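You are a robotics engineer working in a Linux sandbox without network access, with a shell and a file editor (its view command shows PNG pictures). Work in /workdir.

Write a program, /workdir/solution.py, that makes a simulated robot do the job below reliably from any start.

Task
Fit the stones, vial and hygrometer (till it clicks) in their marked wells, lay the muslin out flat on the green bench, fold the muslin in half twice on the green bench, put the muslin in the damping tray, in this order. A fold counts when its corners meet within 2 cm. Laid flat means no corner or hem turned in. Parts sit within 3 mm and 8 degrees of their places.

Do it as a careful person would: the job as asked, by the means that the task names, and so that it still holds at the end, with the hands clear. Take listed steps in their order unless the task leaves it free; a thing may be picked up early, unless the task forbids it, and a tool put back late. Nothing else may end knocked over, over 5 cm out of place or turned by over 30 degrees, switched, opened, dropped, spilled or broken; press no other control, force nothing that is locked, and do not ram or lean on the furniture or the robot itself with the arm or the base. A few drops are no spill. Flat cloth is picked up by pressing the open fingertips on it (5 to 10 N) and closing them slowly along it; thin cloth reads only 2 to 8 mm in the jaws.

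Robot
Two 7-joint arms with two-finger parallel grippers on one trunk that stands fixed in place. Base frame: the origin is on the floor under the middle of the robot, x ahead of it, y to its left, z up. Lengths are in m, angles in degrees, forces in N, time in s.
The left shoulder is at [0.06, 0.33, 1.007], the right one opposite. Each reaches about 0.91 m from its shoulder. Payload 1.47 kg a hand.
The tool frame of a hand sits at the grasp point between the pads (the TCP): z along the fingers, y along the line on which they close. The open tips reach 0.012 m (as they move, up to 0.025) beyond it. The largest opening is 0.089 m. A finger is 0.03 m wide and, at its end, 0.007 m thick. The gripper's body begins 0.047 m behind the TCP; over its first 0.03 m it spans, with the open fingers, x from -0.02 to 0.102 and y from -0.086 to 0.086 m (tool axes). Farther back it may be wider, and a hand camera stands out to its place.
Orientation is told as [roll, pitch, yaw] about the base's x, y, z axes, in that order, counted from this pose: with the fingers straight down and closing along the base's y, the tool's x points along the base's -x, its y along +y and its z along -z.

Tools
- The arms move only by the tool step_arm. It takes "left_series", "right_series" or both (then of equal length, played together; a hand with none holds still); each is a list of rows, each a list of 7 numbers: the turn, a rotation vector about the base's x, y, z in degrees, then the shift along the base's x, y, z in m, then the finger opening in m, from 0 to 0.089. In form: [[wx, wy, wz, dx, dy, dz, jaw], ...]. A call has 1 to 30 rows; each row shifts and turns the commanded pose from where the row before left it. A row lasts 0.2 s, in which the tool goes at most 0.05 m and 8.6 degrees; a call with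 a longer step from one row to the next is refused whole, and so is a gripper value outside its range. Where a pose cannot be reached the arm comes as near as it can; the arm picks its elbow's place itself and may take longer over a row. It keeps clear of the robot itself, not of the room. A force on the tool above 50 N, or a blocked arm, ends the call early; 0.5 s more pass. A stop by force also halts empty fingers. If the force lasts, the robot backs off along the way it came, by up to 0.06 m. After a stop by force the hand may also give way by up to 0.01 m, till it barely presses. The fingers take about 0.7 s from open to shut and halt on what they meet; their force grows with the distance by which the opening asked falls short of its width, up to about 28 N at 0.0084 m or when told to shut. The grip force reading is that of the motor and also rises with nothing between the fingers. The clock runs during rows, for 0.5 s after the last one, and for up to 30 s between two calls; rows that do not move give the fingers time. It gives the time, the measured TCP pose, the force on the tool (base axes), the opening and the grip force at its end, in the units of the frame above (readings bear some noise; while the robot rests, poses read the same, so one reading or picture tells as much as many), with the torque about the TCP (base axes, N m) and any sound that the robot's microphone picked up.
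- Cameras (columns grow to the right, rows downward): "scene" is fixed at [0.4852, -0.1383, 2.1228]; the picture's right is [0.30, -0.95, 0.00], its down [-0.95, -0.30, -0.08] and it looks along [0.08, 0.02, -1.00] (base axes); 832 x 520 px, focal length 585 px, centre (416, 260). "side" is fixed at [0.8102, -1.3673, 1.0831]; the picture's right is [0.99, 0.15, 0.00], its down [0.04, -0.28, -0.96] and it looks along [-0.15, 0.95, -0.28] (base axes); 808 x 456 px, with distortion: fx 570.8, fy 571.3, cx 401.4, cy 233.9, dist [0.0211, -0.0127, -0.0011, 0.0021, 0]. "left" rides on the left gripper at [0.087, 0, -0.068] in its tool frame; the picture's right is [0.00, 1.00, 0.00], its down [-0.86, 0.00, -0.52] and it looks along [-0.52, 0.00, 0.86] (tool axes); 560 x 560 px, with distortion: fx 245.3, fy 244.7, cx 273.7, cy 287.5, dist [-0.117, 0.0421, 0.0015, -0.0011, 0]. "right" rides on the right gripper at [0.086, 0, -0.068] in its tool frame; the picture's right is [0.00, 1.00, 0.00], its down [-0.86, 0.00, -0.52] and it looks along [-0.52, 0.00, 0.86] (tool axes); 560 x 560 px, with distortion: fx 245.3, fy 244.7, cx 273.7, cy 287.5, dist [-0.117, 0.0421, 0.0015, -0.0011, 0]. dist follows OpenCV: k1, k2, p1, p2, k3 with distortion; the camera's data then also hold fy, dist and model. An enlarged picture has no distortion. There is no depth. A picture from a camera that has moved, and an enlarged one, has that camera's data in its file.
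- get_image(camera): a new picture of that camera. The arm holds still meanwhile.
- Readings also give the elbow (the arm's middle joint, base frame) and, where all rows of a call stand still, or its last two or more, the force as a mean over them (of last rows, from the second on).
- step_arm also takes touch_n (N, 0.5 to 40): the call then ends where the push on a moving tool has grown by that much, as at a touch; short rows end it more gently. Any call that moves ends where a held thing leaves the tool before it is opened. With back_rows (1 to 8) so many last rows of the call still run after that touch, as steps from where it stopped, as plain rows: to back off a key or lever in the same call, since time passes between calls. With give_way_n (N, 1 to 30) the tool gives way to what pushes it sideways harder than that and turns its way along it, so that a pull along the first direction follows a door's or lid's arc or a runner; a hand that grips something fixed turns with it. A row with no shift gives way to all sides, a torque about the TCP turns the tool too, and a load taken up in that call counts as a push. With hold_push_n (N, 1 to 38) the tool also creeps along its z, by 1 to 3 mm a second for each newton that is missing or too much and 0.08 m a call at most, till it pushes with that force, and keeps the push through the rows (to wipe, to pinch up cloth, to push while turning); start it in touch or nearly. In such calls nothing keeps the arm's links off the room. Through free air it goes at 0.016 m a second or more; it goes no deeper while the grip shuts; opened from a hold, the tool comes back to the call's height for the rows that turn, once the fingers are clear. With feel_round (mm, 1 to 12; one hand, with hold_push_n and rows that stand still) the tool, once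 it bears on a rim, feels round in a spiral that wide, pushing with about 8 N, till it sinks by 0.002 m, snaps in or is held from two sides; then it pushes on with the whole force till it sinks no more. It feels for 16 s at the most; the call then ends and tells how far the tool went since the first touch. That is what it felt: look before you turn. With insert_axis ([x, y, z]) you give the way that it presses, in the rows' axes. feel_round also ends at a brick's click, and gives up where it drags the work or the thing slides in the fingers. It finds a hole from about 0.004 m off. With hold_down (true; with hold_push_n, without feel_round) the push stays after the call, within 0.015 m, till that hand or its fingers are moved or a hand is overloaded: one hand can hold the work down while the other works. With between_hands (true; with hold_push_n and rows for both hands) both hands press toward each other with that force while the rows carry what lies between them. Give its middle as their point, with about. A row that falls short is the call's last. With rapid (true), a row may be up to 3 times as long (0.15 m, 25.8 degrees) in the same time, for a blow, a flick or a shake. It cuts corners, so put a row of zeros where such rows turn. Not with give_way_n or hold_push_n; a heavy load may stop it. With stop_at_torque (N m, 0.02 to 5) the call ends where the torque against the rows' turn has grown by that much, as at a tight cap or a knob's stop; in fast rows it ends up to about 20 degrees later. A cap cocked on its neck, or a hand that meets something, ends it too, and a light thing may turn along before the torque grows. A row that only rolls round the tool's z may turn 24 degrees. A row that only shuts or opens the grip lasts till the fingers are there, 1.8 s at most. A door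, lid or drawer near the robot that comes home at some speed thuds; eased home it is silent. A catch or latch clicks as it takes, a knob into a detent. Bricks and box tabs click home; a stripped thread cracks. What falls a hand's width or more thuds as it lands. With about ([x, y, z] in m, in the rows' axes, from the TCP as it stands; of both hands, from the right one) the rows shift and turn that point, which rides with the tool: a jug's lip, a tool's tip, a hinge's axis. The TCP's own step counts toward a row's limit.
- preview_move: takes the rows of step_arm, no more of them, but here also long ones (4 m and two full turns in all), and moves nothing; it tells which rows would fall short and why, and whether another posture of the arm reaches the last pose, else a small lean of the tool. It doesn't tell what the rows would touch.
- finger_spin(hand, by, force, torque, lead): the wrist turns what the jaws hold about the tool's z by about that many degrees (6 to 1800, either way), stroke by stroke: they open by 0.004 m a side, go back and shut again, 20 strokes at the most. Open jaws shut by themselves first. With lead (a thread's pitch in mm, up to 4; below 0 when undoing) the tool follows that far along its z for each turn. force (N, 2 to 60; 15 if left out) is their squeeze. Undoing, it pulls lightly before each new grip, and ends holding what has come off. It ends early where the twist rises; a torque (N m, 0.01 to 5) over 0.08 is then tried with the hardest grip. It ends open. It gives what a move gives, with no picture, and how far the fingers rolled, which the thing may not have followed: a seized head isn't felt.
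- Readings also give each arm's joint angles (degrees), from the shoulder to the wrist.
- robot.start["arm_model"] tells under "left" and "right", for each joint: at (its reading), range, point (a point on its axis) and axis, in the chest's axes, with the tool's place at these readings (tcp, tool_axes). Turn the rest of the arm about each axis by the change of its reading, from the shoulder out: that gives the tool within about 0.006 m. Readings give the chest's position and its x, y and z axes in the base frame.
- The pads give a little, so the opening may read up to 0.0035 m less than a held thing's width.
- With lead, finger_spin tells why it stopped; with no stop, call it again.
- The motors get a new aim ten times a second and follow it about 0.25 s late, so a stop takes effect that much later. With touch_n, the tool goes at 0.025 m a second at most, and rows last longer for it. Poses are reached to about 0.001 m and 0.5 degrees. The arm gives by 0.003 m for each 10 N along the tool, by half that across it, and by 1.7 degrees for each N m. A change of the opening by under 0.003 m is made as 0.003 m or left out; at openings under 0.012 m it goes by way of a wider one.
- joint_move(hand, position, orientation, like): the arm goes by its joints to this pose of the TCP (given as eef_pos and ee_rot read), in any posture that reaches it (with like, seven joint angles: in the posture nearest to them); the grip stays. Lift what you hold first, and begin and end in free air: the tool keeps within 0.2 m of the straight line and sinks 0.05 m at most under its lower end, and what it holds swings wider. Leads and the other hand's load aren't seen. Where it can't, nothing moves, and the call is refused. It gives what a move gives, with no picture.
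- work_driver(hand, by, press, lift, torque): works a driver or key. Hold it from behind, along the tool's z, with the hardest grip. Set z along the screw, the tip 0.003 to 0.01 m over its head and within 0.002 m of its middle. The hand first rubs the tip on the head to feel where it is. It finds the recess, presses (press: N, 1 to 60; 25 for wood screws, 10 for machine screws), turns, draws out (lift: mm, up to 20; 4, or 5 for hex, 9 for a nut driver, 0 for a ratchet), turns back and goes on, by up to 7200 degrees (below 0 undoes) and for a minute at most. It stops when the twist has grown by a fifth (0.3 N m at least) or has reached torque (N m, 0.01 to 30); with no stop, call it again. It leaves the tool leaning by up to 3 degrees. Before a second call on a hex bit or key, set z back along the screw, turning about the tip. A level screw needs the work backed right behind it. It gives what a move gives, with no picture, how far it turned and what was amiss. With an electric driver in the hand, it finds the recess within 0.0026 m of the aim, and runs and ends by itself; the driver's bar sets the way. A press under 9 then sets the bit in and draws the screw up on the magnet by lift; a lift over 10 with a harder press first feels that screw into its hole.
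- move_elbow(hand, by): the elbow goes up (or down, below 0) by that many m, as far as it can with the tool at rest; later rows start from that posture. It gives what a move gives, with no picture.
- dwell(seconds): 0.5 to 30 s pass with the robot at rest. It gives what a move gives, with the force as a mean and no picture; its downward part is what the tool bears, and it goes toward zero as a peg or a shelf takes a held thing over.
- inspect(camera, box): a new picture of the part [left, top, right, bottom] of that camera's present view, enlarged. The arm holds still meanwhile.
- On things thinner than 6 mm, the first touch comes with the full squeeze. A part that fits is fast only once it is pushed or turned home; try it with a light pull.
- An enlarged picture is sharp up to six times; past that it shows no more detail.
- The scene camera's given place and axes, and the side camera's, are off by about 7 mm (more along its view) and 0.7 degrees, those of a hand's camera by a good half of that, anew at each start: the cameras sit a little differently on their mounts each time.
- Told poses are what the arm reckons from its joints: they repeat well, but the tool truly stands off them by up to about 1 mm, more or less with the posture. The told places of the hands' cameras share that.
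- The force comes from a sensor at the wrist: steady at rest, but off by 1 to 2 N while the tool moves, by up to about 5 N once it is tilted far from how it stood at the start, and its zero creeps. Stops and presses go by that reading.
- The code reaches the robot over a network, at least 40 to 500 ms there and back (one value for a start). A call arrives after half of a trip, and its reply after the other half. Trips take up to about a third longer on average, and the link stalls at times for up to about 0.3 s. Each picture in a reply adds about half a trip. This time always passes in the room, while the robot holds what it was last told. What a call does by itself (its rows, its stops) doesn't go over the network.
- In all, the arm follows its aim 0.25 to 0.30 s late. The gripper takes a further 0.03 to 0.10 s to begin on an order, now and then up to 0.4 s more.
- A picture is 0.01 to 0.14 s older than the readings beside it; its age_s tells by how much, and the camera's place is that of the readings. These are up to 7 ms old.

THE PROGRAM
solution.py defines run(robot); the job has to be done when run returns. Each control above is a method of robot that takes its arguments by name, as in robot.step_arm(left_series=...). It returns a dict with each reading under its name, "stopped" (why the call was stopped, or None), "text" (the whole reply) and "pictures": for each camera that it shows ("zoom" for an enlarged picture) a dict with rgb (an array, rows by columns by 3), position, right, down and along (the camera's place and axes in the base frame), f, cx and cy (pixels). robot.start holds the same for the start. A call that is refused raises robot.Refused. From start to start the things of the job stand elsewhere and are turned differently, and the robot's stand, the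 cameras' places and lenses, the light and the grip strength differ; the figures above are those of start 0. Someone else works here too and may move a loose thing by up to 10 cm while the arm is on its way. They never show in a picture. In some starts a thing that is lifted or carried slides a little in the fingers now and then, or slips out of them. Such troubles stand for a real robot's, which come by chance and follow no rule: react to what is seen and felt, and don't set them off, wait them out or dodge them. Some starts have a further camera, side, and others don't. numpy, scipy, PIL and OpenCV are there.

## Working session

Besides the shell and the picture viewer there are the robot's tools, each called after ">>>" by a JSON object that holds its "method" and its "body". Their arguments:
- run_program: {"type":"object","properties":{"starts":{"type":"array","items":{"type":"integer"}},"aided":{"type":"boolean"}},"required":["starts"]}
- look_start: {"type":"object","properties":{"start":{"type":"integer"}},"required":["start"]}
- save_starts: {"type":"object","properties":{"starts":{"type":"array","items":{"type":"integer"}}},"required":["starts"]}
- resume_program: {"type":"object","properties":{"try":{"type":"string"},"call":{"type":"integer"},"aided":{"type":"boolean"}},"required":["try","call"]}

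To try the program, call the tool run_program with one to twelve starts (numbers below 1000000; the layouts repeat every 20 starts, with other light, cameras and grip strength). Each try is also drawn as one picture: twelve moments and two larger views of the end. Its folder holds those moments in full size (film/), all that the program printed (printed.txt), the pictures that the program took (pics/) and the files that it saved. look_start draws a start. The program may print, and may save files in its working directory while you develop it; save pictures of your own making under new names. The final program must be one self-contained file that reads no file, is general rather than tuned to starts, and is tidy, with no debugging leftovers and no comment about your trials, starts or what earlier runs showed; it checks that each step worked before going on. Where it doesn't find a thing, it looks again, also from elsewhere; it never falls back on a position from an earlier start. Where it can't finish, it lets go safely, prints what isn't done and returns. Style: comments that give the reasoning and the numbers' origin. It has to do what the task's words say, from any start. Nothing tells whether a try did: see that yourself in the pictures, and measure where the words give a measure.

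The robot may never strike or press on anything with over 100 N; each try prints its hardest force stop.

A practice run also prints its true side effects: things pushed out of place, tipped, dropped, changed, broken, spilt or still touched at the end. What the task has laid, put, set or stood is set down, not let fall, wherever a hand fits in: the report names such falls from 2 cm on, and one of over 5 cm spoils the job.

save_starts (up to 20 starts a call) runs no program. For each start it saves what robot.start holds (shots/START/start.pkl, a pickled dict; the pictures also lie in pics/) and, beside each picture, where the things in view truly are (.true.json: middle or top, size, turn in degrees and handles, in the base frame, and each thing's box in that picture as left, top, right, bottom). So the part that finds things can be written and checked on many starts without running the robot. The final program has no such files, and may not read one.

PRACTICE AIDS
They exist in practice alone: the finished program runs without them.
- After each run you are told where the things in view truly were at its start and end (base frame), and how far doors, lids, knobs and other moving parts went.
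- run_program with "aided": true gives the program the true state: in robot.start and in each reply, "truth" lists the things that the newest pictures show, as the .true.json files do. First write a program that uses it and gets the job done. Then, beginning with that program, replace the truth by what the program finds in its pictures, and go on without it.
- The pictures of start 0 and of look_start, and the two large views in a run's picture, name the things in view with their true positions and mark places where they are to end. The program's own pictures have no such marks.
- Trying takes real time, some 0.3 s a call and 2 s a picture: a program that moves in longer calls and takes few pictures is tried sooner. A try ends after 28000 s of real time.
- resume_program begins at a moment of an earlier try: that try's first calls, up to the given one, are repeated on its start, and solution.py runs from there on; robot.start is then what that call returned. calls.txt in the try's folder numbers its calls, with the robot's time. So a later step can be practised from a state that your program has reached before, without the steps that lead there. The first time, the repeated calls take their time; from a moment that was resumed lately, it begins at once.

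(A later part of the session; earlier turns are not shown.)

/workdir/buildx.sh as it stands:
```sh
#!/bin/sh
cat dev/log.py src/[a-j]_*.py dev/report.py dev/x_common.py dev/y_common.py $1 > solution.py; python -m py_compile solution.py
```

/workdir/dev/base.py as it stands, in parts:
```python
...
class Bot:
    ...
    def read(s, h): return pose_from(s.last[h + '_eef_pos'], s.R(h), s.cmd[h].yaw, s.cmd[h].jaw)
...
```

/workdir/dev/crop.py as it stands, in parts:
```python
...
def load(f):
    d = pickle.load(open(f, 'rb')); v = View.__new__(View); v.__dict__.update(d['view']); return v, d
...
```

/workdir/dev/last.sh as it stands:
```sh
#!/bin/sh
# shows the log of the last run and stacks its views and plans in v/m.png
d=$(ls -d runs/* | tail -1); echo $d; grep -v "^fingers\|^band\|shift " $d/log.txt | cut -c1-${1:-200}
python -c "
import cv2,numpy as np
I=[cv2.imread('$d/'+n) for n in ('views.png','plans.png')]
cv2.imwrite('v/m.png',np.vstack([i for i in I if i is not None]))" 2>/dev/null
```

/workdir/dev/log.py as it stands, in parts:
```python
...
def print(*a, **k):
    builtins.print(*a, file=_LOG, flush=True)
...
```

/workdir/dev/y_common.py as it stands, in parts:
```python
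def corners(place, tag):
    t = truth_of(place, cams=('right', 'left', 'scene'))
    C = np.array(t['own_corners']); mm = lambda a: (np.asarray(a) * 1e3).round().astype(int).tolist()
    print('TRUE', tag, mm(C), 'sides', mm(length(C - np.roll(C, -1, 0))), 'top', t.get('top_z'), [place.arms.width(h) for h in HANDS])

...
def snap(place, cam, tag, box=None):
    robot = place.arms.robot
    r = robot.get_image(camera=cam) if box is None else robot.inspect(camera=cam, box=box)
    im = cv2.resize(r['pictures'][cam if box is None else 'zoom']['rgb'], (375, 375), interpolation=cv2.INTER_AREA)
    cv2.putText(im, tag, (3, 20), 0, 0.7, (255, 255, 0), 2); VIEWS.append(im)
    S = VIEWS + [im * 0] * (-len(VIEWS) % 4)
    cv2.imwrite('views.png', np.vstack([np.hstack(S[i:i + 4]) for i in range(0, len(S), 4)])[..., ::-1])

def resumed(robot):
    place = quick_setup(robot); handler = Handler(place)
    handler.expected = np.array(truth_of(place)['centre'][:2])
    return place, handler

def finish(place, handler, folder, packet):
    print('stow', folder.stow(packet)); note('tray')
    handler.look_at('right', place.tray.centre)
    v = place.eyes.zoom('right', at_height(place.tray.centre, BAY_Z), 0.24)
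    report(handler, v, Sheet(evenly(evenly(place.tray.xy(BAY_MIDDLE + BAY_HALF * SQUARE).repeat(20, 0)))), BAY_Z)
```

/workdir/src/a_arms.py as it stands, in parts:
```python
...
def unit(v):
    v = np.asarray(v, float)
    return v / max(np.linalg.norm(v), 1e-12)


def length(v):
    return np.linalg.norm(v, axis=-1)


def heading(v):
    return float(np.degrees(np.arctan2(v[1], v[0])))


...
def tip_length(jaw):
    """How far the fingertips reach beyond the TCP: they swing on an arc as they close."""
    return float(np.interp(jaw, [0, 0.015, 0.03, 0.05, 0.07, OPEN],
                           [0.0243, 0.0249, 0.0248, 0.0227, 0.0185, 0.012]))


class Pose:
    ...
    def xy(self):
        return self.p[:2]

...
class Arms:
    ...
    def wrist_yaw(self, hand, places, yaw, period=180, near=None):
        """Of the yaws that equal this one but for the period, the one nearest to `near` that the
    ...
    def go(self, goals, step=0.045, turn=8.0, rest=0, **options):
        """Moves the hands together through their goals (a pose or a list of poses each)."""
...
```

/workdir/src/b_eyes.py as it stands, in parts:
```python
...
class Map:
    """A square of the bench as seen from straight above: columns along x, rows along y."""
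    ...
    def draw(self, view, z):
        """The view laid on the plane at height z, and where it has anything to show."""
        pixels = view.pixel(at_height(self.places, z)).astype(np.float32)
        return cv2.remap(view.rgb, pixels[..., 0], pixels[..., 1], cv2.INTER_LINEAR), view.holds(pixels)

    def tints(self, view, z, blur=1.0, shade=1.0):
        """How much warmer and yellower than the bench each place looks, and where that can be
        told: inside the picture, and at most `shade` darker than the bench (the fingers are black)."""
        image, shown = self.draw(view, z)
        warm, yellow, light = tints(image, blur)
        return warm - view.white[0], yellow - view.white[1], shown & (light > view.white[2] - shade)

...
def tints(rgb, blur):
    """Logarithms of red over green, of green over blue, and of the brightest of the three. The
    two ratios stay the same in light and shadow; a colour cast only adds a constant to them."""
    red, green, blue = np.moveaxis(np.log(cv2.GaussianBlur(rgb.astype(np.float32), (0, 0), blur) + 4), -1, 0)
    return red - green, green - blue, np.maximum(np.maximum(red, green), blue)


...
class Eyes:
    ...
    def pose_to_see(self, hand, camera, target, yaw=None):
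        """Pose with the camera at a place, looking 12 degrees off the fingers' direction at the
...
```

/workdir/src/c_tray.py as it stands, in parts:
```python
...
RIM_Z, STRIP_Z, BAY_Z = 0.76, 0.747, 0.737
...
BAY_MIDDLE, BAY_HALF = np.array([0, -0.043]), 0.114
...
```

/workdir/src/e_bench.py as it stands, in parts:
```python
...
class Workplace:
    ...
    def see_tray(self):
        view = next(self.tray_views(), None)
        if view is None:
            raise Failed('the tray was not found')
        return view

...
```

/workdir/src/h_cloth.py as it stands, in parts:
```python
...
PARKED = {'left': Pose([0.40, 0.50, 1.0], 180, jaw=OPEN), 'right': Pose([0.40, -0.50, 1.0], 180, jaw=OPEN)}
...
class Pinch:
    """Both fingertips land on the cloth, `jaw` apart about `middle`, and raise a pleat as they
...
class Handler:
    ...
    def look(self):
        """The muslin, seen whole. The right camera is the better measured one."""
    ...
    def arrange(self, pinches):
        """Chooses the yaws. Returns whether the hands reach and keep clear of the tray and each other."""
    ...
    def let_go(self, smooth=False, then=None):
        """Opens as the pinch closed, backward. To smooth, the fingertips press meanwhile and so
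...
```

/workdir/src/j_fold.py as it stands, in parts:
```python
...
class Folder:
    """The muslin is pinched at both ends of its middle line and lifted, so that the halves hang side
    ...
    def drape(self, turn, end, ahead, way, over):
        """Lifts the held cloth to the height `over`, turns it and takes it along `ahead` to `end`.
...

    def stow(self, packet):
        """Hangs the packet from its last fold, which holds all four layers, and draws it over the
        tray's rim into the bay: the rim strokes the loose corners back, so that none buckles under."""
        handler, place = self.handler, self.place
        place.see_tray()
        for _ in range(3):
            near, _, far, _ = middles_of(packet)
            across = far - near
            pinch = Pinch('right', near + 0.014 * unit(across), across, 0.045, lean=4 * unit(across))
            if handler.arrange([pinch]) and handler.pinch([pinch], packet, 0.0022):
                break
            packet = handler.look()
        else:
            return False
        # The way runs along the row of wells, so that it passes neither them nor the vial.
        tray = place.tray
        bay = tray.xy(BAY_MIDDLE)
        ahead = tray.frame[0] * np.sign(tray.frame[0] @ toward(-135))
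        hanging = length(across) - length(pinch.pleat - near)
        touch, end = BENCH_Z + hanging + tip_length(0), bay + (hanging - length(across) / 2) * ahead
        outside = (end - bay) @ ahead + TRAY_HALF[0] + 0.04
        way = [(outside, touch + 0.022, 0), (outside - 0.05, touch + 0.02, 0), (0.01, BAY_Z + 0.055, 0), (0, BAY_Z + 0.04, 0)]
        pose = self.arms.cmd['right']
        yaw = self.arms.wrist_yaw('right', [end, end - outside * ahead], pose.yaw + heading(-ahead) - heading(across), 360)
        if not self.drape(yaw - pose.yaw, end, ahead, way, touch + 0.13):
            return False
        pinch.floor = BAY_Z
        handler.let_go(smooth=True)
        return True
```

View /workdir/v/m.png

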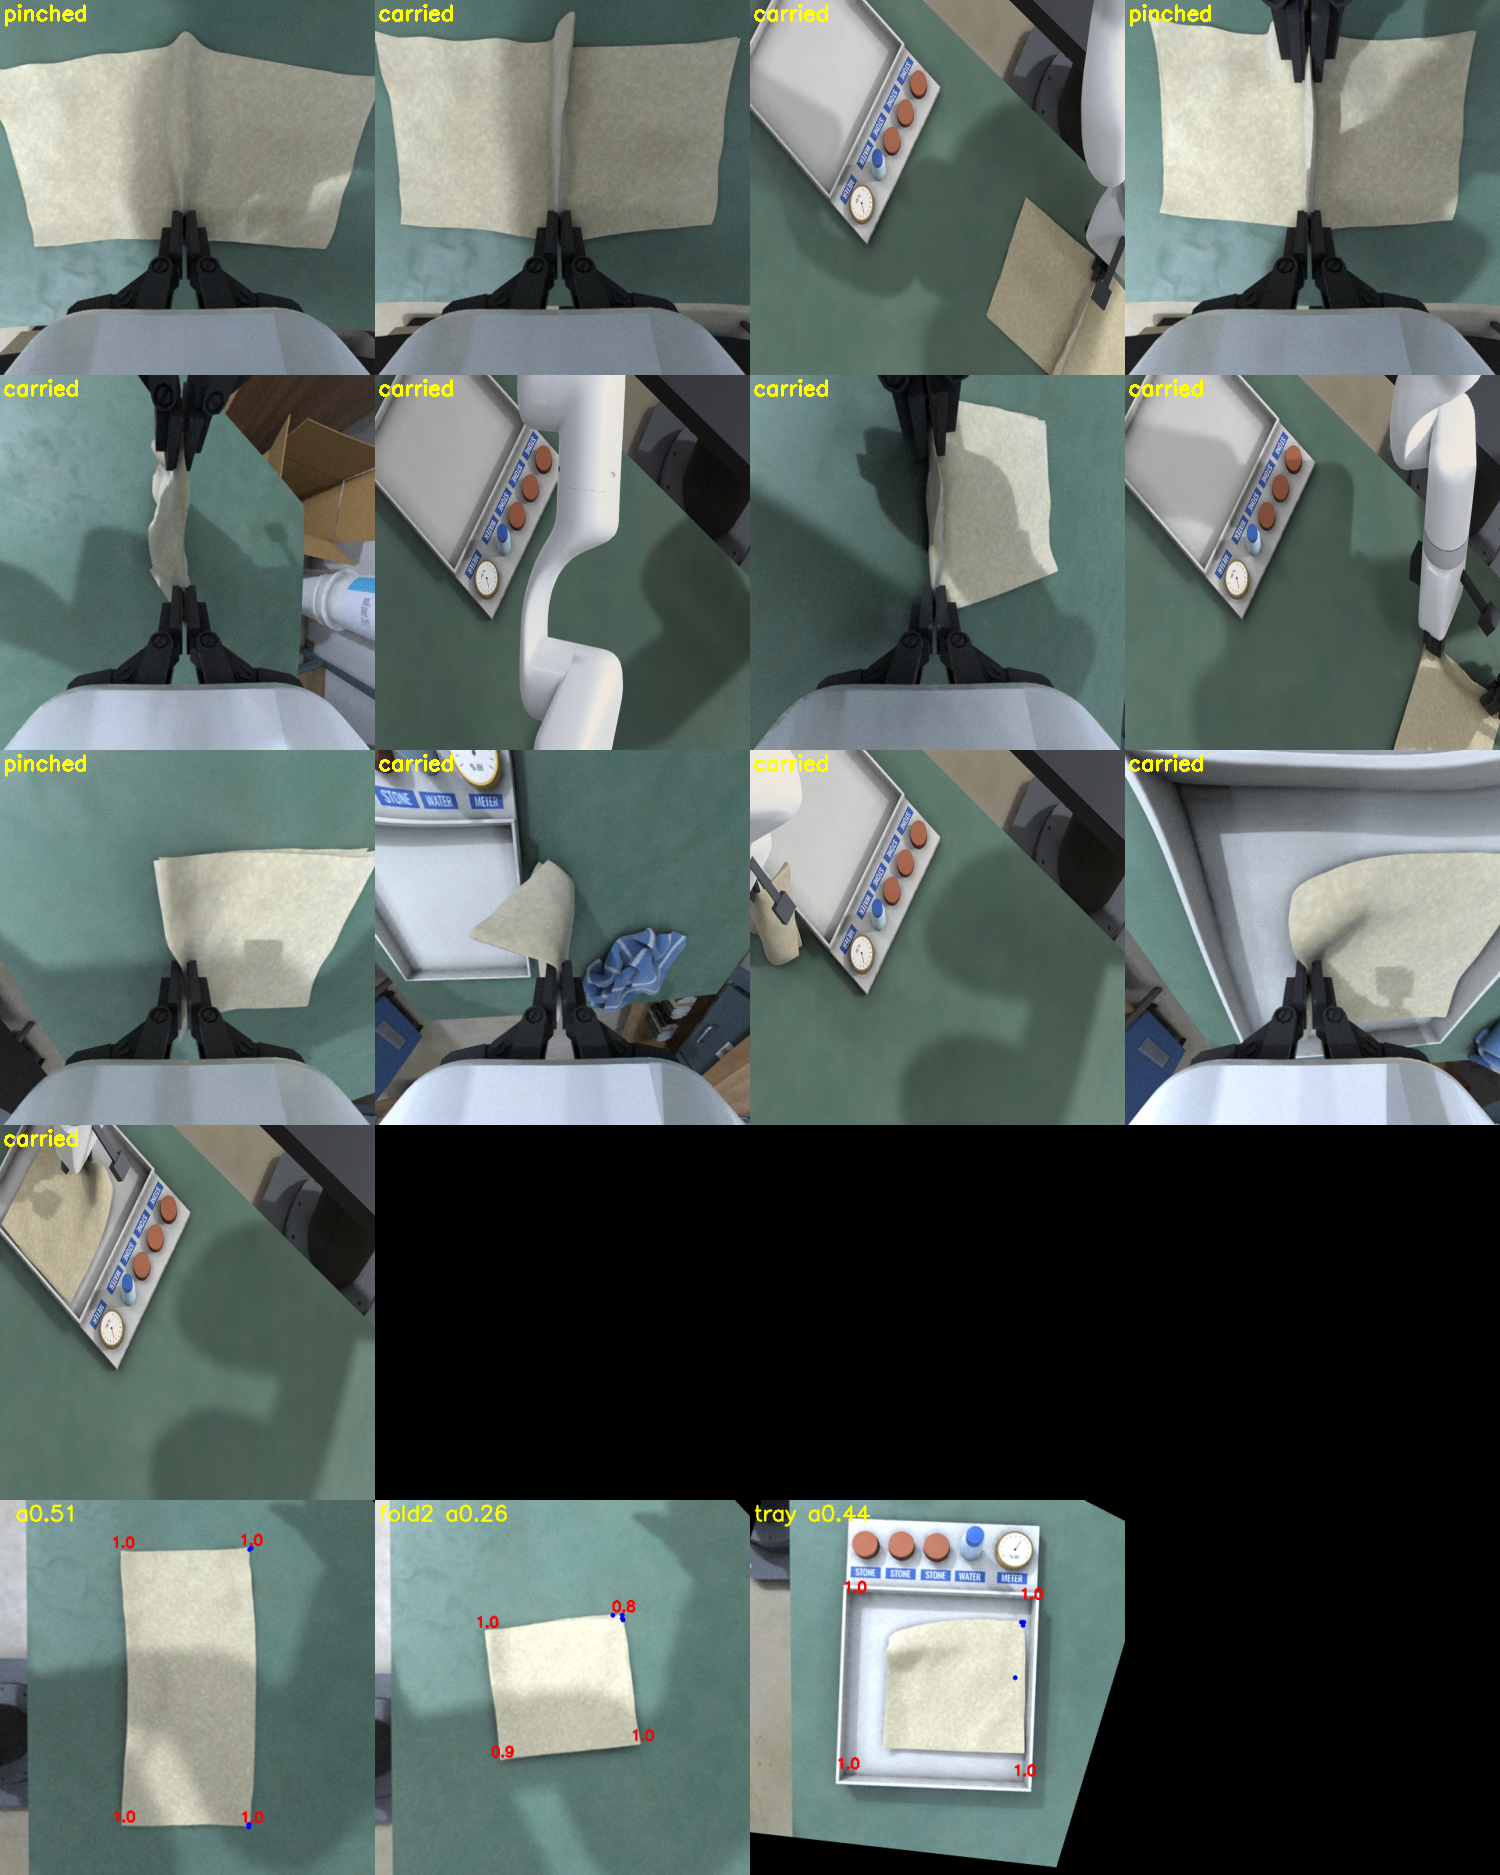

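```bash
cd /workdir; cat dev/callno.py; python dev/callno.py 029_start300:2; head -5 runs/029_start300/calls.txt; tail -32 runs/029_start300/calls.txt | cut -c1-110
python - <<'E'
p='src/j_fold.py'; s=open(p).read()
i=s.index('    def stow(self, packet):')
s=s[:i]+'''    def stow(self, packet):
        """Hangs the packet from the corner where its folds meet, which holds all four layers, and draws
        it cornerwise over the rim into the bay: the loose corners trail, and the rim strokes them back."""
        handler, place = self.handler, self.place
        place.see_tray()
        for _ in range(3):
            nose, _, tail, _ = np.roll(packet.frame, -np.argmin(packet.frame.sum(1)), 0)
            back = unit(tail - nose)
            # The outer finger lands on the bench, 3 mm lower than the inner one.
            pinch = Pinch('right', nose + 0.021 * back, back, 0.048, lean=4 * back)
            if handler.arrange([pinch]) and handler.pinch([pinch], packet, 0.0022):
                break
            packet = handler.look()
        else:
            return False
        # The way leads in by the first stone and away from the vial.
        tray = place.tray
        bay, ahead = tray.xy(BAY_MIDDLE), unit(tray.frame[0] - tray.frame[1])
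        hanging = length(tail - pinch.pleat)
        touch, end = BAY_Z + hanging + tip_length(0), bay + (hanging - length(tail - nose) / 2) * ahead
        outside = (end - bay) @ ahead + BAY_HALF * 2 ** 0.5 + 0.04
        way = [(outside, touch + 0.012, 0), (outside - 0.06, touch + 0.008, 0), (0.01, BAY_Z + 0.055, 0), (0, BAY_Z + 0.04, 0)]
        pose = self.arms.cmd['right']
        yaw = self.arms.wrist_yaw('right', [end, end - outside * ahead], pose.yaw + heading(-FACE * ahead) - heading(back), 360)
        if not self.drape(yaw - pose.yaw, end, ahead, way, touch + 0.1):
            return False
        pinch.floor = BAY_Z
        handler.let_go(smooth=True)
        return True
'''
open(p,'w').write(s)
open('dev/y4.py','w').write('''
ROUNDS = 5; DRAG = 0.035; FACE = 1
def run(robot):
    import traceback
    try:
        place, handler = resumed(robot)
        arms = place.arms; folder = Folder(handler); packet = handler.look()
        carry, pinch = handler.carry, handler.pinch
        def hooked(stations, **o):
            if len(stations) == 3:
                for s in stations[:1]:
                    carry([s], **o); corners(place, 'rim'); snap(place, 'right', 'rim')
                stations = stations[1:]
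            else:
                carry(stations[:1], **o); corners(place, 'up'); snap(place, 'right', 'up')
                p = arms.cmd['right'].p
                arms.go({'left': place.eyes.pose_to_see('left', p + [0.12, 0.25, 0.06], p - [0, 0, 0.12])}); snap(place, 'left', 'up', [150, 80, 400, 330])
                arms.go({'left': PARKED['left']})
            r = carry(stations, **o); corners(place, 'carried'); snap(place, 'right', 'carried'); return r
        def pinched(*a, **o):
            r = pinch(*a, **o); corners(place, 'pinched'); snap(place, 'right', 'pinched'); return r
        handler.carry, handler.pinch = hooked, pinched
        finish(place, handler, folder, packet)
    except Exception:
        print(traceback.format_exc())
''')
E
./buildx.sh dev/y4.py; python - <<'E'
import json,glob
for s in range(20):
    T={t['name']:t for f in glob.glob(f'/workdir/shots/{s}/**/*scene*.true.json',recursive=True) for t in json.load(open(f))}
    print(s,{k:(v.get('centre',v.get('top'))[:2],v.get('yaw')) for k,v in T.items() if k in('damping tray','green bench','muslin') or 'flannel' in k}, [k for k in T if k not in ('damping tray','green bench','muslin','clay stone','water vial','hygrometer','damper')])
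E
```

```text
import sys,re
for a in sys.argv[1:]:
    run,n=a.split(':'); run='runs/'+run
    t=[float(re.search(r' t(\d+) ',l).group(1)) for l in open(run+'/log.txt') if l.startswith('LOOK %s '%n)][0]
    L=[l.strip() for l in open(run+'/calls.txt')]
    for l in L:
        m=re.search(r'([\d.]+) s',l)
        if 'inspect' in l and m and abs(float(m.group(1))-t)<1.6: print(a,t,l[:100])
029_start300:2 518.0 307 518.3 s inspect
1 0.2 s get_image
2 0.5 s get_image
3 2.8 s step_arm
4 6.8 s step_arm
5 7.0 s get_image
300 509.0 s step_arm
301 509.2 s get_image
302 509.6 s get_image
303 510.0 s inspect
304 512.1 s step_arm
305 513.6 s step_arm
306 518.1 s step_arm
307 518.3 s inspect
308 521.6 s step_arm
309 521.9 s get_image
310 526.4 s step_arm
311 526.6 s inspect
312 529.0 s step_arm
313 530.7 s step_arm
314 534.2 s step_arm
315 535.2 s step_arm
316 535.5 s get_image
317 535.8 s get_image
318 542.8 s step_arm
319 545.1 s step_arm
320 545.5 s get_image
321 545.8 s get_image
322 546.2 s inspect
323 549.7 s step_arm
324 549.9 s get_image
325 550.3 s get_image
326 550.7 s inspect
327 552.7 s step_arm
328 555.1 s step_arm
329 556.5 s step_arm
330 560.5 s step_arm
331 560.7 s inspectTraceback (most recent call last):
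  File "<stdin>", line 3, in <module>
TypeError: string indices must be integers, not 'str'
```

>>> {"method": "resume_program", "body": {"try": "029_start300", "call": 307, "aided": true}}

```text
start 300: the program ran to its end; ended at 577 s after 40 calls; force stops 0; side effects: none; picture: runs/030_start300/film.png
truly, at the start (base frame, m): damping tray middle [0.473, -0.455, 0.745], turned -3.0 degrees; clay stone middle [0.413, -0.562, 0.749], turned 177.0 degrees; clay stone middle [0.416, -0.494, 0.749], turned 177.0 degrees; clay stone middle [0.419, -0.427, 0.749], turned 177.0 degrees; water vial middle [0.528, -0.458, 0.774], turned 177.0 degrees; hygrometer middle [0.523, -0.558, 0.748], turned -3.0 degrees; muslin middle [0.637, 0.291, 0.752], its own corners [[0.654, 0.315, 0.734], [0.727, 0.339, 0.746], [0.583, 0.263, 0.768], [0.489, 0.279, 0.734]], 21% lying open; green bench top [0.68, -0.18, 0.73], turned -90.0 degrees; damper top [0.471, -0.498, 0.737], turned -3.0 degrees
truly, at the end (base frame, m): damping tray middle [0.473, -0.455, 0.745], turned -3.0 degrees; clay stone middle [0.471, -0.324, 0.749], turned 177.0 degrees; clay stone middle [0.428, -0.321, 0.749], turned -176.0 degrees; clay stone middle [0.383, -0.32, 0.749], turned 177.0 degrees; water vial middle [0.514, -0.326, 0.774], turned 177.0 degrees; hygrometer middle [0.567, -0.329, 0.748], turned -3.0 degrees; muslin middle [0.449, -0.511, 0.743], its own corners [[0.359, -0.442, 0.738], [0.36, -0.443, 0.738], [0.357, -0.452, 0.754], [0.387, -0.512, 0.737]], 25% lying open; green bench top [0.68, -0.18, 0.73], turned -90.0 degrees; damper top [0.471, -0.498, 0.737], turned -3.0 degrees
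```

```bash
cd /workdir; dev/last.sh; python - <<'E'
import json,glob
for s in range(20):
    T={t['name']:t for f in glob.glob(f'/workdir/shots/{s}/**/*scene*.true.json',recursive=True) for J in [json.load(open(f))] for t in (J if isinstance(J,list) else next(v for v in J.values() if isinstance(v,list)))}
    print(s,[(k[:5],v.get('centre',v.get('top'))[:2],v.get('yaw')) for k,v in T.items() if k not in ('clay stone','water vial','hygrometer','damper')])
E
```

```text
runs/030_start300
LOOK 1  t528 a0.26 0.26 size [167, 174, 179, 181] gaps [0, 2, 6, 3] dent 1 true [2, 4, 6, 12, 13, 14]
   fit 202 0.81 0.33
   widths [0.003] [[0.432, 0.027]] [140]
TRUE pinched [[570, 191, 732], [572, 190, 731], [571, 196, 731], [559, 197, 731]] sides [2, 6, 12, 13] top 0.775 [0.087, 0.003]
TRUE up [[442, 84, 846], [436, 83, 841], [429, 90, 834], [418, 87, 842]] sides [8, 12, 14, 25] top 1.056 [0.087, 0.003]
TRUE carried [[296, -347, 757], [299, -354, 753], [288, -357, 745], [292, -374, 752]] sides [9, 14, 19, 28] top 0.969 [0.087, 0.003]
TRUE rim [[335, -389, 753], [338, -391, 752], [325, -402, 742], [332, -419, 748]] sides [4, 20, 19, 31] top 0.965 [0.087, 0.003]
TRUE carried [[360, -442, 738], [360, -443, 738], [357, -453, 755], [388, -513, 738]] sides [1, 20, 70, 76] top 0.768 [0.087, 0.003]
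stow True
LOOK 2 tray t577 a0.44 0.25 size [228, 228, 228, 228] gaps [1, 1, 1, 1] dent 0 true [1, 19, 19, 69, 74, 75]
0 [('dampi', [0.473, -0.455], -3.0), ('musli', [0.637, 0.291], None), ('green', [0.68, -0.18], -90.0)]
1 [('dampi', [0.417, -0.452], -1.0), ('musli', [0.603, 0.324], None), ('green', [0.58, -0.18], -90.0)]
2 [('dampi', [0.374, -0.443], -172.0), ('musli', [0.534, 0.27], None), ('green', [0.58, -0.18], -90.0), ('filte', [0.675, -0.653], None)]
3 [('dampi', [0.383, -0.423], -22.0), ('musli', [0.52, 0.327], None), ('green', [0.58, -0.18], -90.0)]
4 [('dampi', [0.398, -0.531], -9.0), ('musli', [0.543, 0.252], None), ('green', [0.63, -0.23], -90.0), ('filte', [0.725, -0.703], None)]
5 [('dampi', [0.411, -0.387], -176.0), ('musli', [0.573, 0.356], None), ('green', [0.58, -0.13], -90.0)]
6 [('dampi', [0.469, -0.233], -89.0), ('musli', [0.619, 0.326], None), ('green', [0.68, -0.08], -90.0)]
7 [('dampi', [0.39, -0.42], 163.0), ('musli', [0.6, 0.27], None), ('green', [0.58, -0.18], -90.0)]
8 [('dampi', [0.374, -0.465], 19.0), ('musli', [0.589, 0.273], None), ('green', [0.58, -0.18], -90.0)]
9 [('dampi', [0.467, -0.307], 57.0), ('musli', [0.578, 0.359], None), ('green', [0.63, -0.13], -90.0)]
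10 [('dampi', [0.421, -0.522], 7.0), ('musli', [0.532, 0.191], None), ('green', [0.58, -0.23], -90.0)]
11 [('dampi', [0.342, -0.477], -172.0), ('musli', [0.562, 0.201], None), ('green', [0.58, -0.23], -90.0)]
12 [('dampi', [0.431, -0.475], -1.0), ('musli', [0.507, 0.242], None), ('green', [0.58, -0.18], -90.0), ('filte', [0.675, -0.653], None)]
13 [('dampi', [0.435, -0.273], -164.0), ('musli', [0.633, 0.373], None), ('green', [0.63, -0.13], -90.0)]
14 [('dampi', [0.369, -0.479], -168.0), ('musli', [0.623, 0.28], None), ('green', [0.58, -0.23], -90.0)]
15 [('dampi', [0.499, -0.283], 99.0), ('musli', [0.613, 0.293], None), ('green', [0.63, -0.13], -90.0)]
16 [('dampi', [0.413, -0.336], 161.0), ('musli', [0.638, 0.257], None), ('green', [0.58, -0.18], -90.0)]
17 [('dampi', [0.5, -0.389], -82.0), ('musli', [0.63, 0.257], None), ('green', [0.68, -0.23], -90.0)]
18 [('dampi', [0.449, -0.397], 159.0), ('musli', [0.539, 0.19], None), ('green', [0.58, -0.23], -90.0)]
19 [('dampi', [0.474, -0.303], -84.0), ('musli', [0.538, 0.326], None), ('green', [0.63, -0.13], -90.0)]
```

View /workdir/v/m.png

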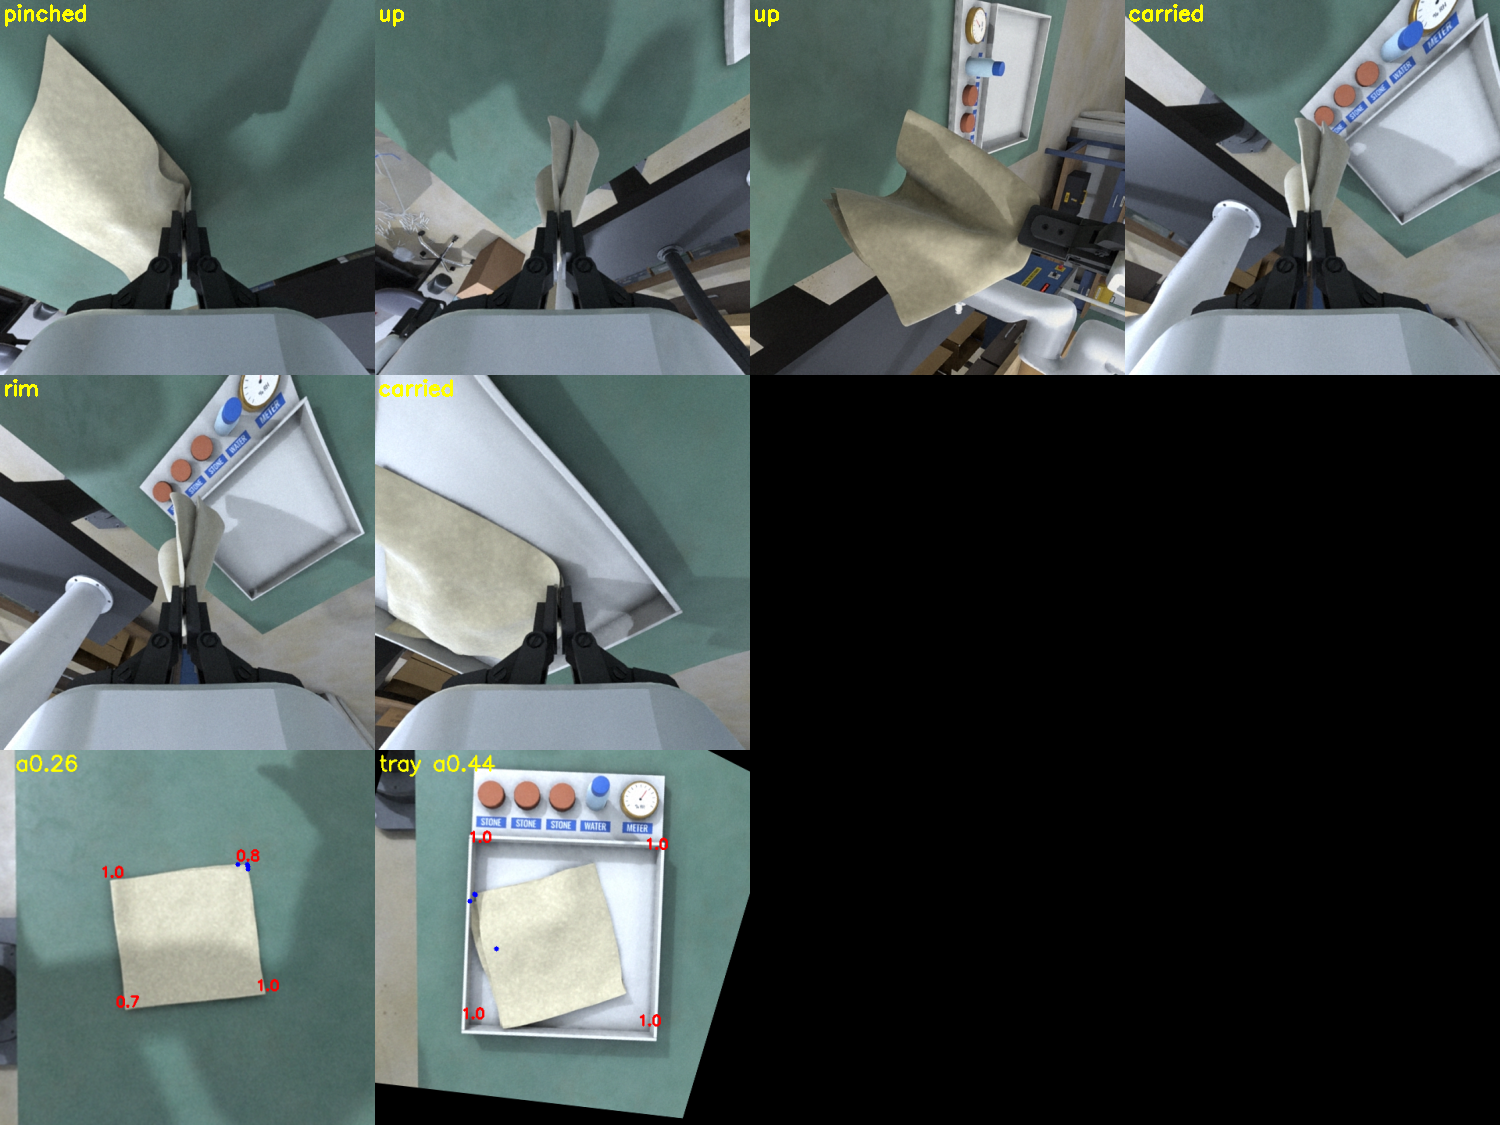

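```bash
cd /workdir; cat dev/crop.py | head -14; cat > dev/t16.py <<'E'
exec(open('dev/crop.py').read().split("if __name__")[0])
import glob
R=[]
for f in ['runs/028_start300/look3.pkl','runs/029_start300/look3.pkl','runs/030_start300/look2.pkl']:
    v,d=load(f); plan=Map(d['outline'].mean(0),0.17,0.001)
    warm,yellow,shown=plan.tints(v,BAY_Z+0.004,1.5,shade=1.3)
    im=plan.draw(v,BAY_Z+0.004)[0]
    g=lambda a,lo,hi: cv2.applyColorMap(np.clip((a-lo)/(hi-lo)*255,0,255).astype(np.uint8),cv2.COLORMAP_JET)
    R.append(np.hstack([im[...,::-1],g(warm,0,0.4),g(yellow,-0.2,0.2)])[::-1])
    print(v.white, warm[170,170], yellow[170,170], warm[70,170], yellow[70,170])
cv2.imwrite('v/m.png',np.vstack(R))
E
python dev/t16.py
```

```text
import sys, pickle, numpy as np, cv2
exec(open('src/a_arms.py').read()); exec(open('src/b_eyes.py').read()); exec(open('src/g_sheet.py').read())
def load(f):
    d = pickle.load(open(f, 'rb')); v = View.__new__(View); v.__dict__.update(d['view']); return v, d
if __name__ == '__main__':
    R = []
    for run, k, looks in (('017_start7', None, (2, 3, 4, 5, 8)), ('017_start3', None, (4, 5, 6, 7, 8)), ('017_start0', None, (3, 5, 6, 7, 8)), ('017_start1', None, (3, 4, 5, 7, 8))):
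        row = []
        v, d = load(f'runs/{run}/look{looks[-1]}.pkl'); C = np.array(d['truth']['own_corners']); k = C[:, 2].argmax()
        if run[-1] in '01': k = np.argmax(C[:, 1] - C[:, 0])
        for i in looks:
            v, d = load(f'runs/{run}/look{i}.pkl'); p = np.array(d['truth']['own_corners'][k])
            plan = Map(p[:2], 0.06, 0.0004); im = plan.draw(v, p[2])[0]
            cv2.circle(im, (150, 150), 3, (0, 0, 255), -1); im = np.ascontiguousarray(im[::-1])Traceback (most recent call last):
  File "/workdir/dev/t16.py", line 6, in <module>
    warm,yellow,shown=plan.tints(v,BAY_Z+0.004,1.5,shade=1.3)
                                   ^^^^^
NameError: name 'BAY_Z' is not defined
```

View /workdir/v/m.png

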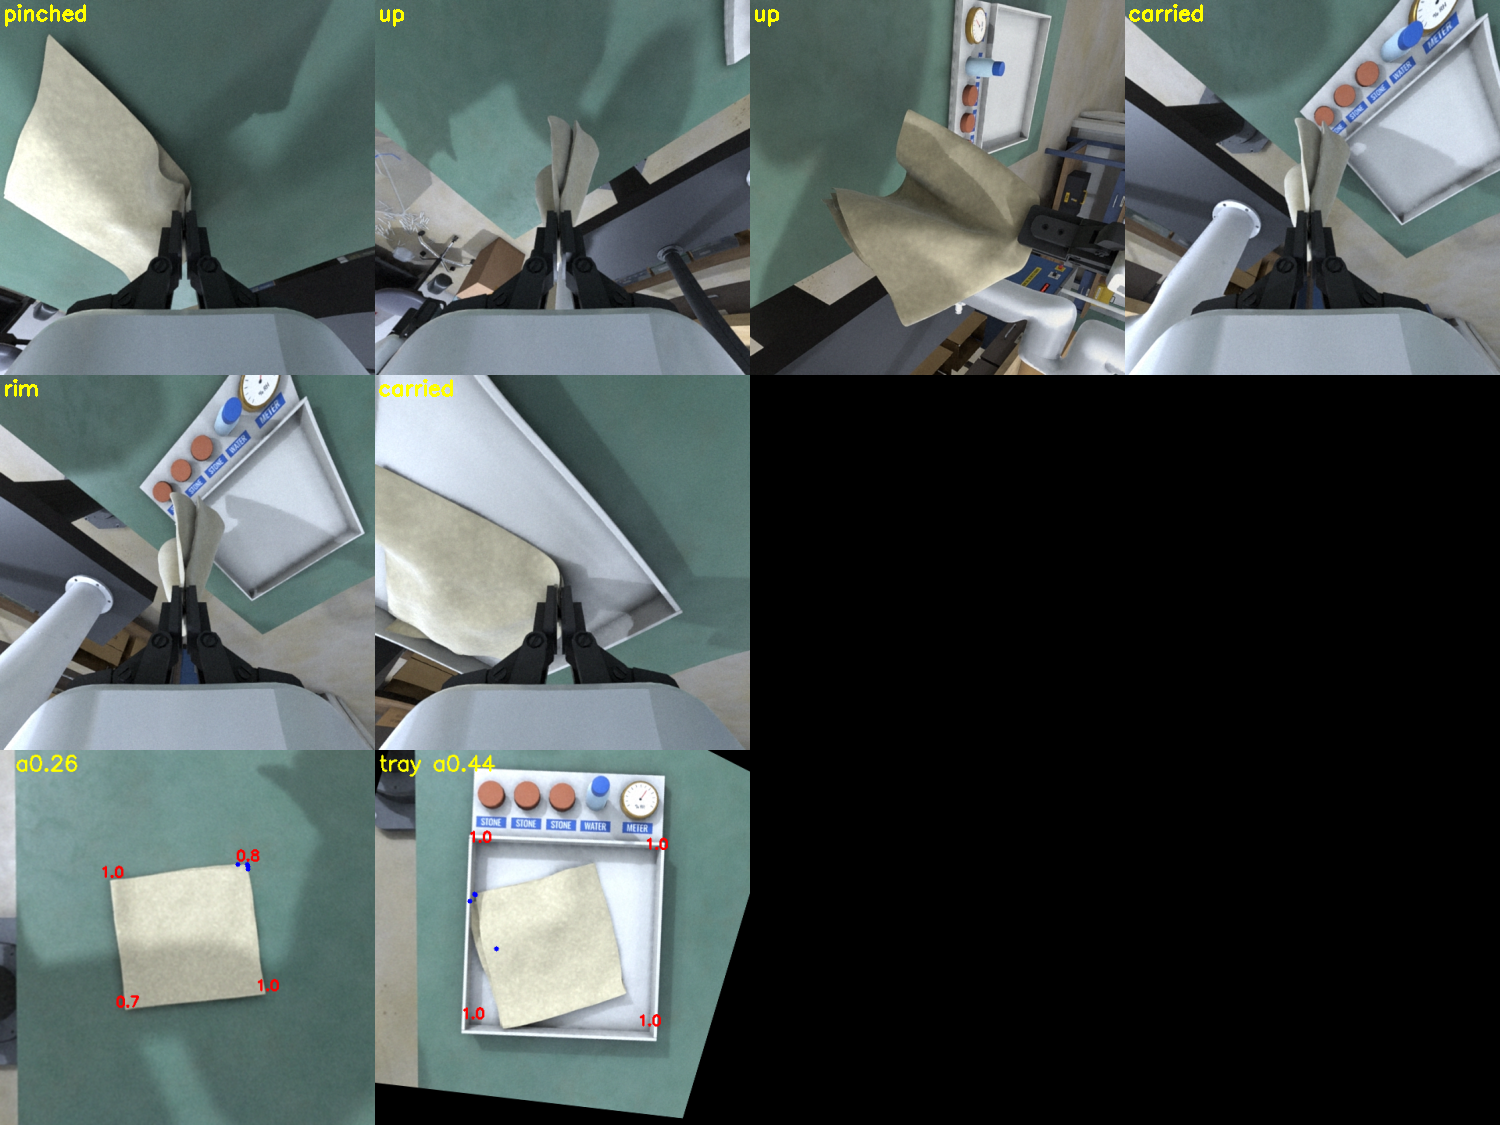

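```bash
cd /workdir; sed -i "s#exec(open('src/g_sheet.py').read())#exec(open('src/c_tray.py').read()); exec(open('src/g_sheet.py').read())#" dev/crop.py; python dev/t16.py && sed -n 60,100p src/c_tray.py
```

```text
[np.float32(-0.26336336), np.float32(0.040485382), np.float32(4.705462)] 0.26654148 0.05566311 0.21718645 -0.09952068
[np.float32(-0.26336145), np.float32(0.040484905), np.float32(4.705431)] 0.26134825 0.05316019 0.21034336 -0.097243786
[np.float32(-0.26173115), np.float32(0.041047096), np.float32(4.672431)] 0.2625432 0.054570198 0.21552372 -0.08613777
            return BENCH_Z
        return BAY_Z if v < BAY_MIDDLE[1] + BAY_HALF else STRIP_Z

    def edges_seen(self, view, span):
        """Searches across each edge of the strip for the steepest rise in red."""
        across = np.linspace(-span, span, 41)
        probes = self.xy(STRIP_POINTS[:, None] + STRIP_NORMALS[:, None] * across[:, None])
        pixels = view.pixel(at_height(probes, self.z))
        red = sample(ndimage.gaussian_filter(view.rgb[..., 0].astype(float), 0.6), pixels)
        best = ndimage.gaussian_filter1d(red, max(1.0, 0.008 / span), axis=1, order=1).argmax(1)
        rows = np.arange(len(red))
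        bright = red[:, -10:].mean(1)
        clear = (bright > 1.15 * red[:, :20].min(1)) & (bright > 0.5 * np.percentile(bright, 90))
        good = clear & (best > 2) & (best < 38) & view.holds(pixels).all(1)
        return np.flatnonzero(good), pixels[rows, best][good]

    def misfit(self, view, edges):
        which, pixels = edges
        local = (view.hit(pixels, self.z) - self.centre) @ self.frame.T
        return np.sum((local - STRIP_POINTS[which]) * STRIP_NORMALS[which], 1) + self.bleed

    def fitted(self, view, free_height=False):
        """This tray moved onto its edges in the view, or None if they aren't there."""
        tray = self
        for span in (0.005, 0.003, 0.002):
            edges = tray.edges_seen(view, span)
            if len(edges[0]) < 40:
                return None
            start = [*tray.centre, tray.yaw, 0.0] + [tray.z] * free_height
            fit = optimize.least_squares(lambda x: Tray(*x).misfit(view, edges), start, loss='cauchy',
                                         f_scale=span / 5, x_scale=[1e-3, 1e-3, 0.5, 1e-3, 1e-3][:len(start)])
            tray = Tray(*fit.x)
        on_edge = abs(fit.fun) < 0.0007
        print('   fit', len(on_edge), on_edge.mean().round(2), (np.median(abs(fit.fun)) * 1e3).round(2))  #DEV
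        return tray if on_edge.sum() >= 40 and on_edge.mean() > 0.7 else None


def spot_tray(view):
    """Searches the whole view for the row of five blue labels on a pale tray. Good to about 3 mm."""
    plan, stencil = Map(view.hit([view.centre[0], 190], STRIP_Z), 0.6, 0.003), Map((0, 0), 0.24, 0.003)
    warm, yellow, shown = plan.tints(view, STRIP_Z, 0.6)
```

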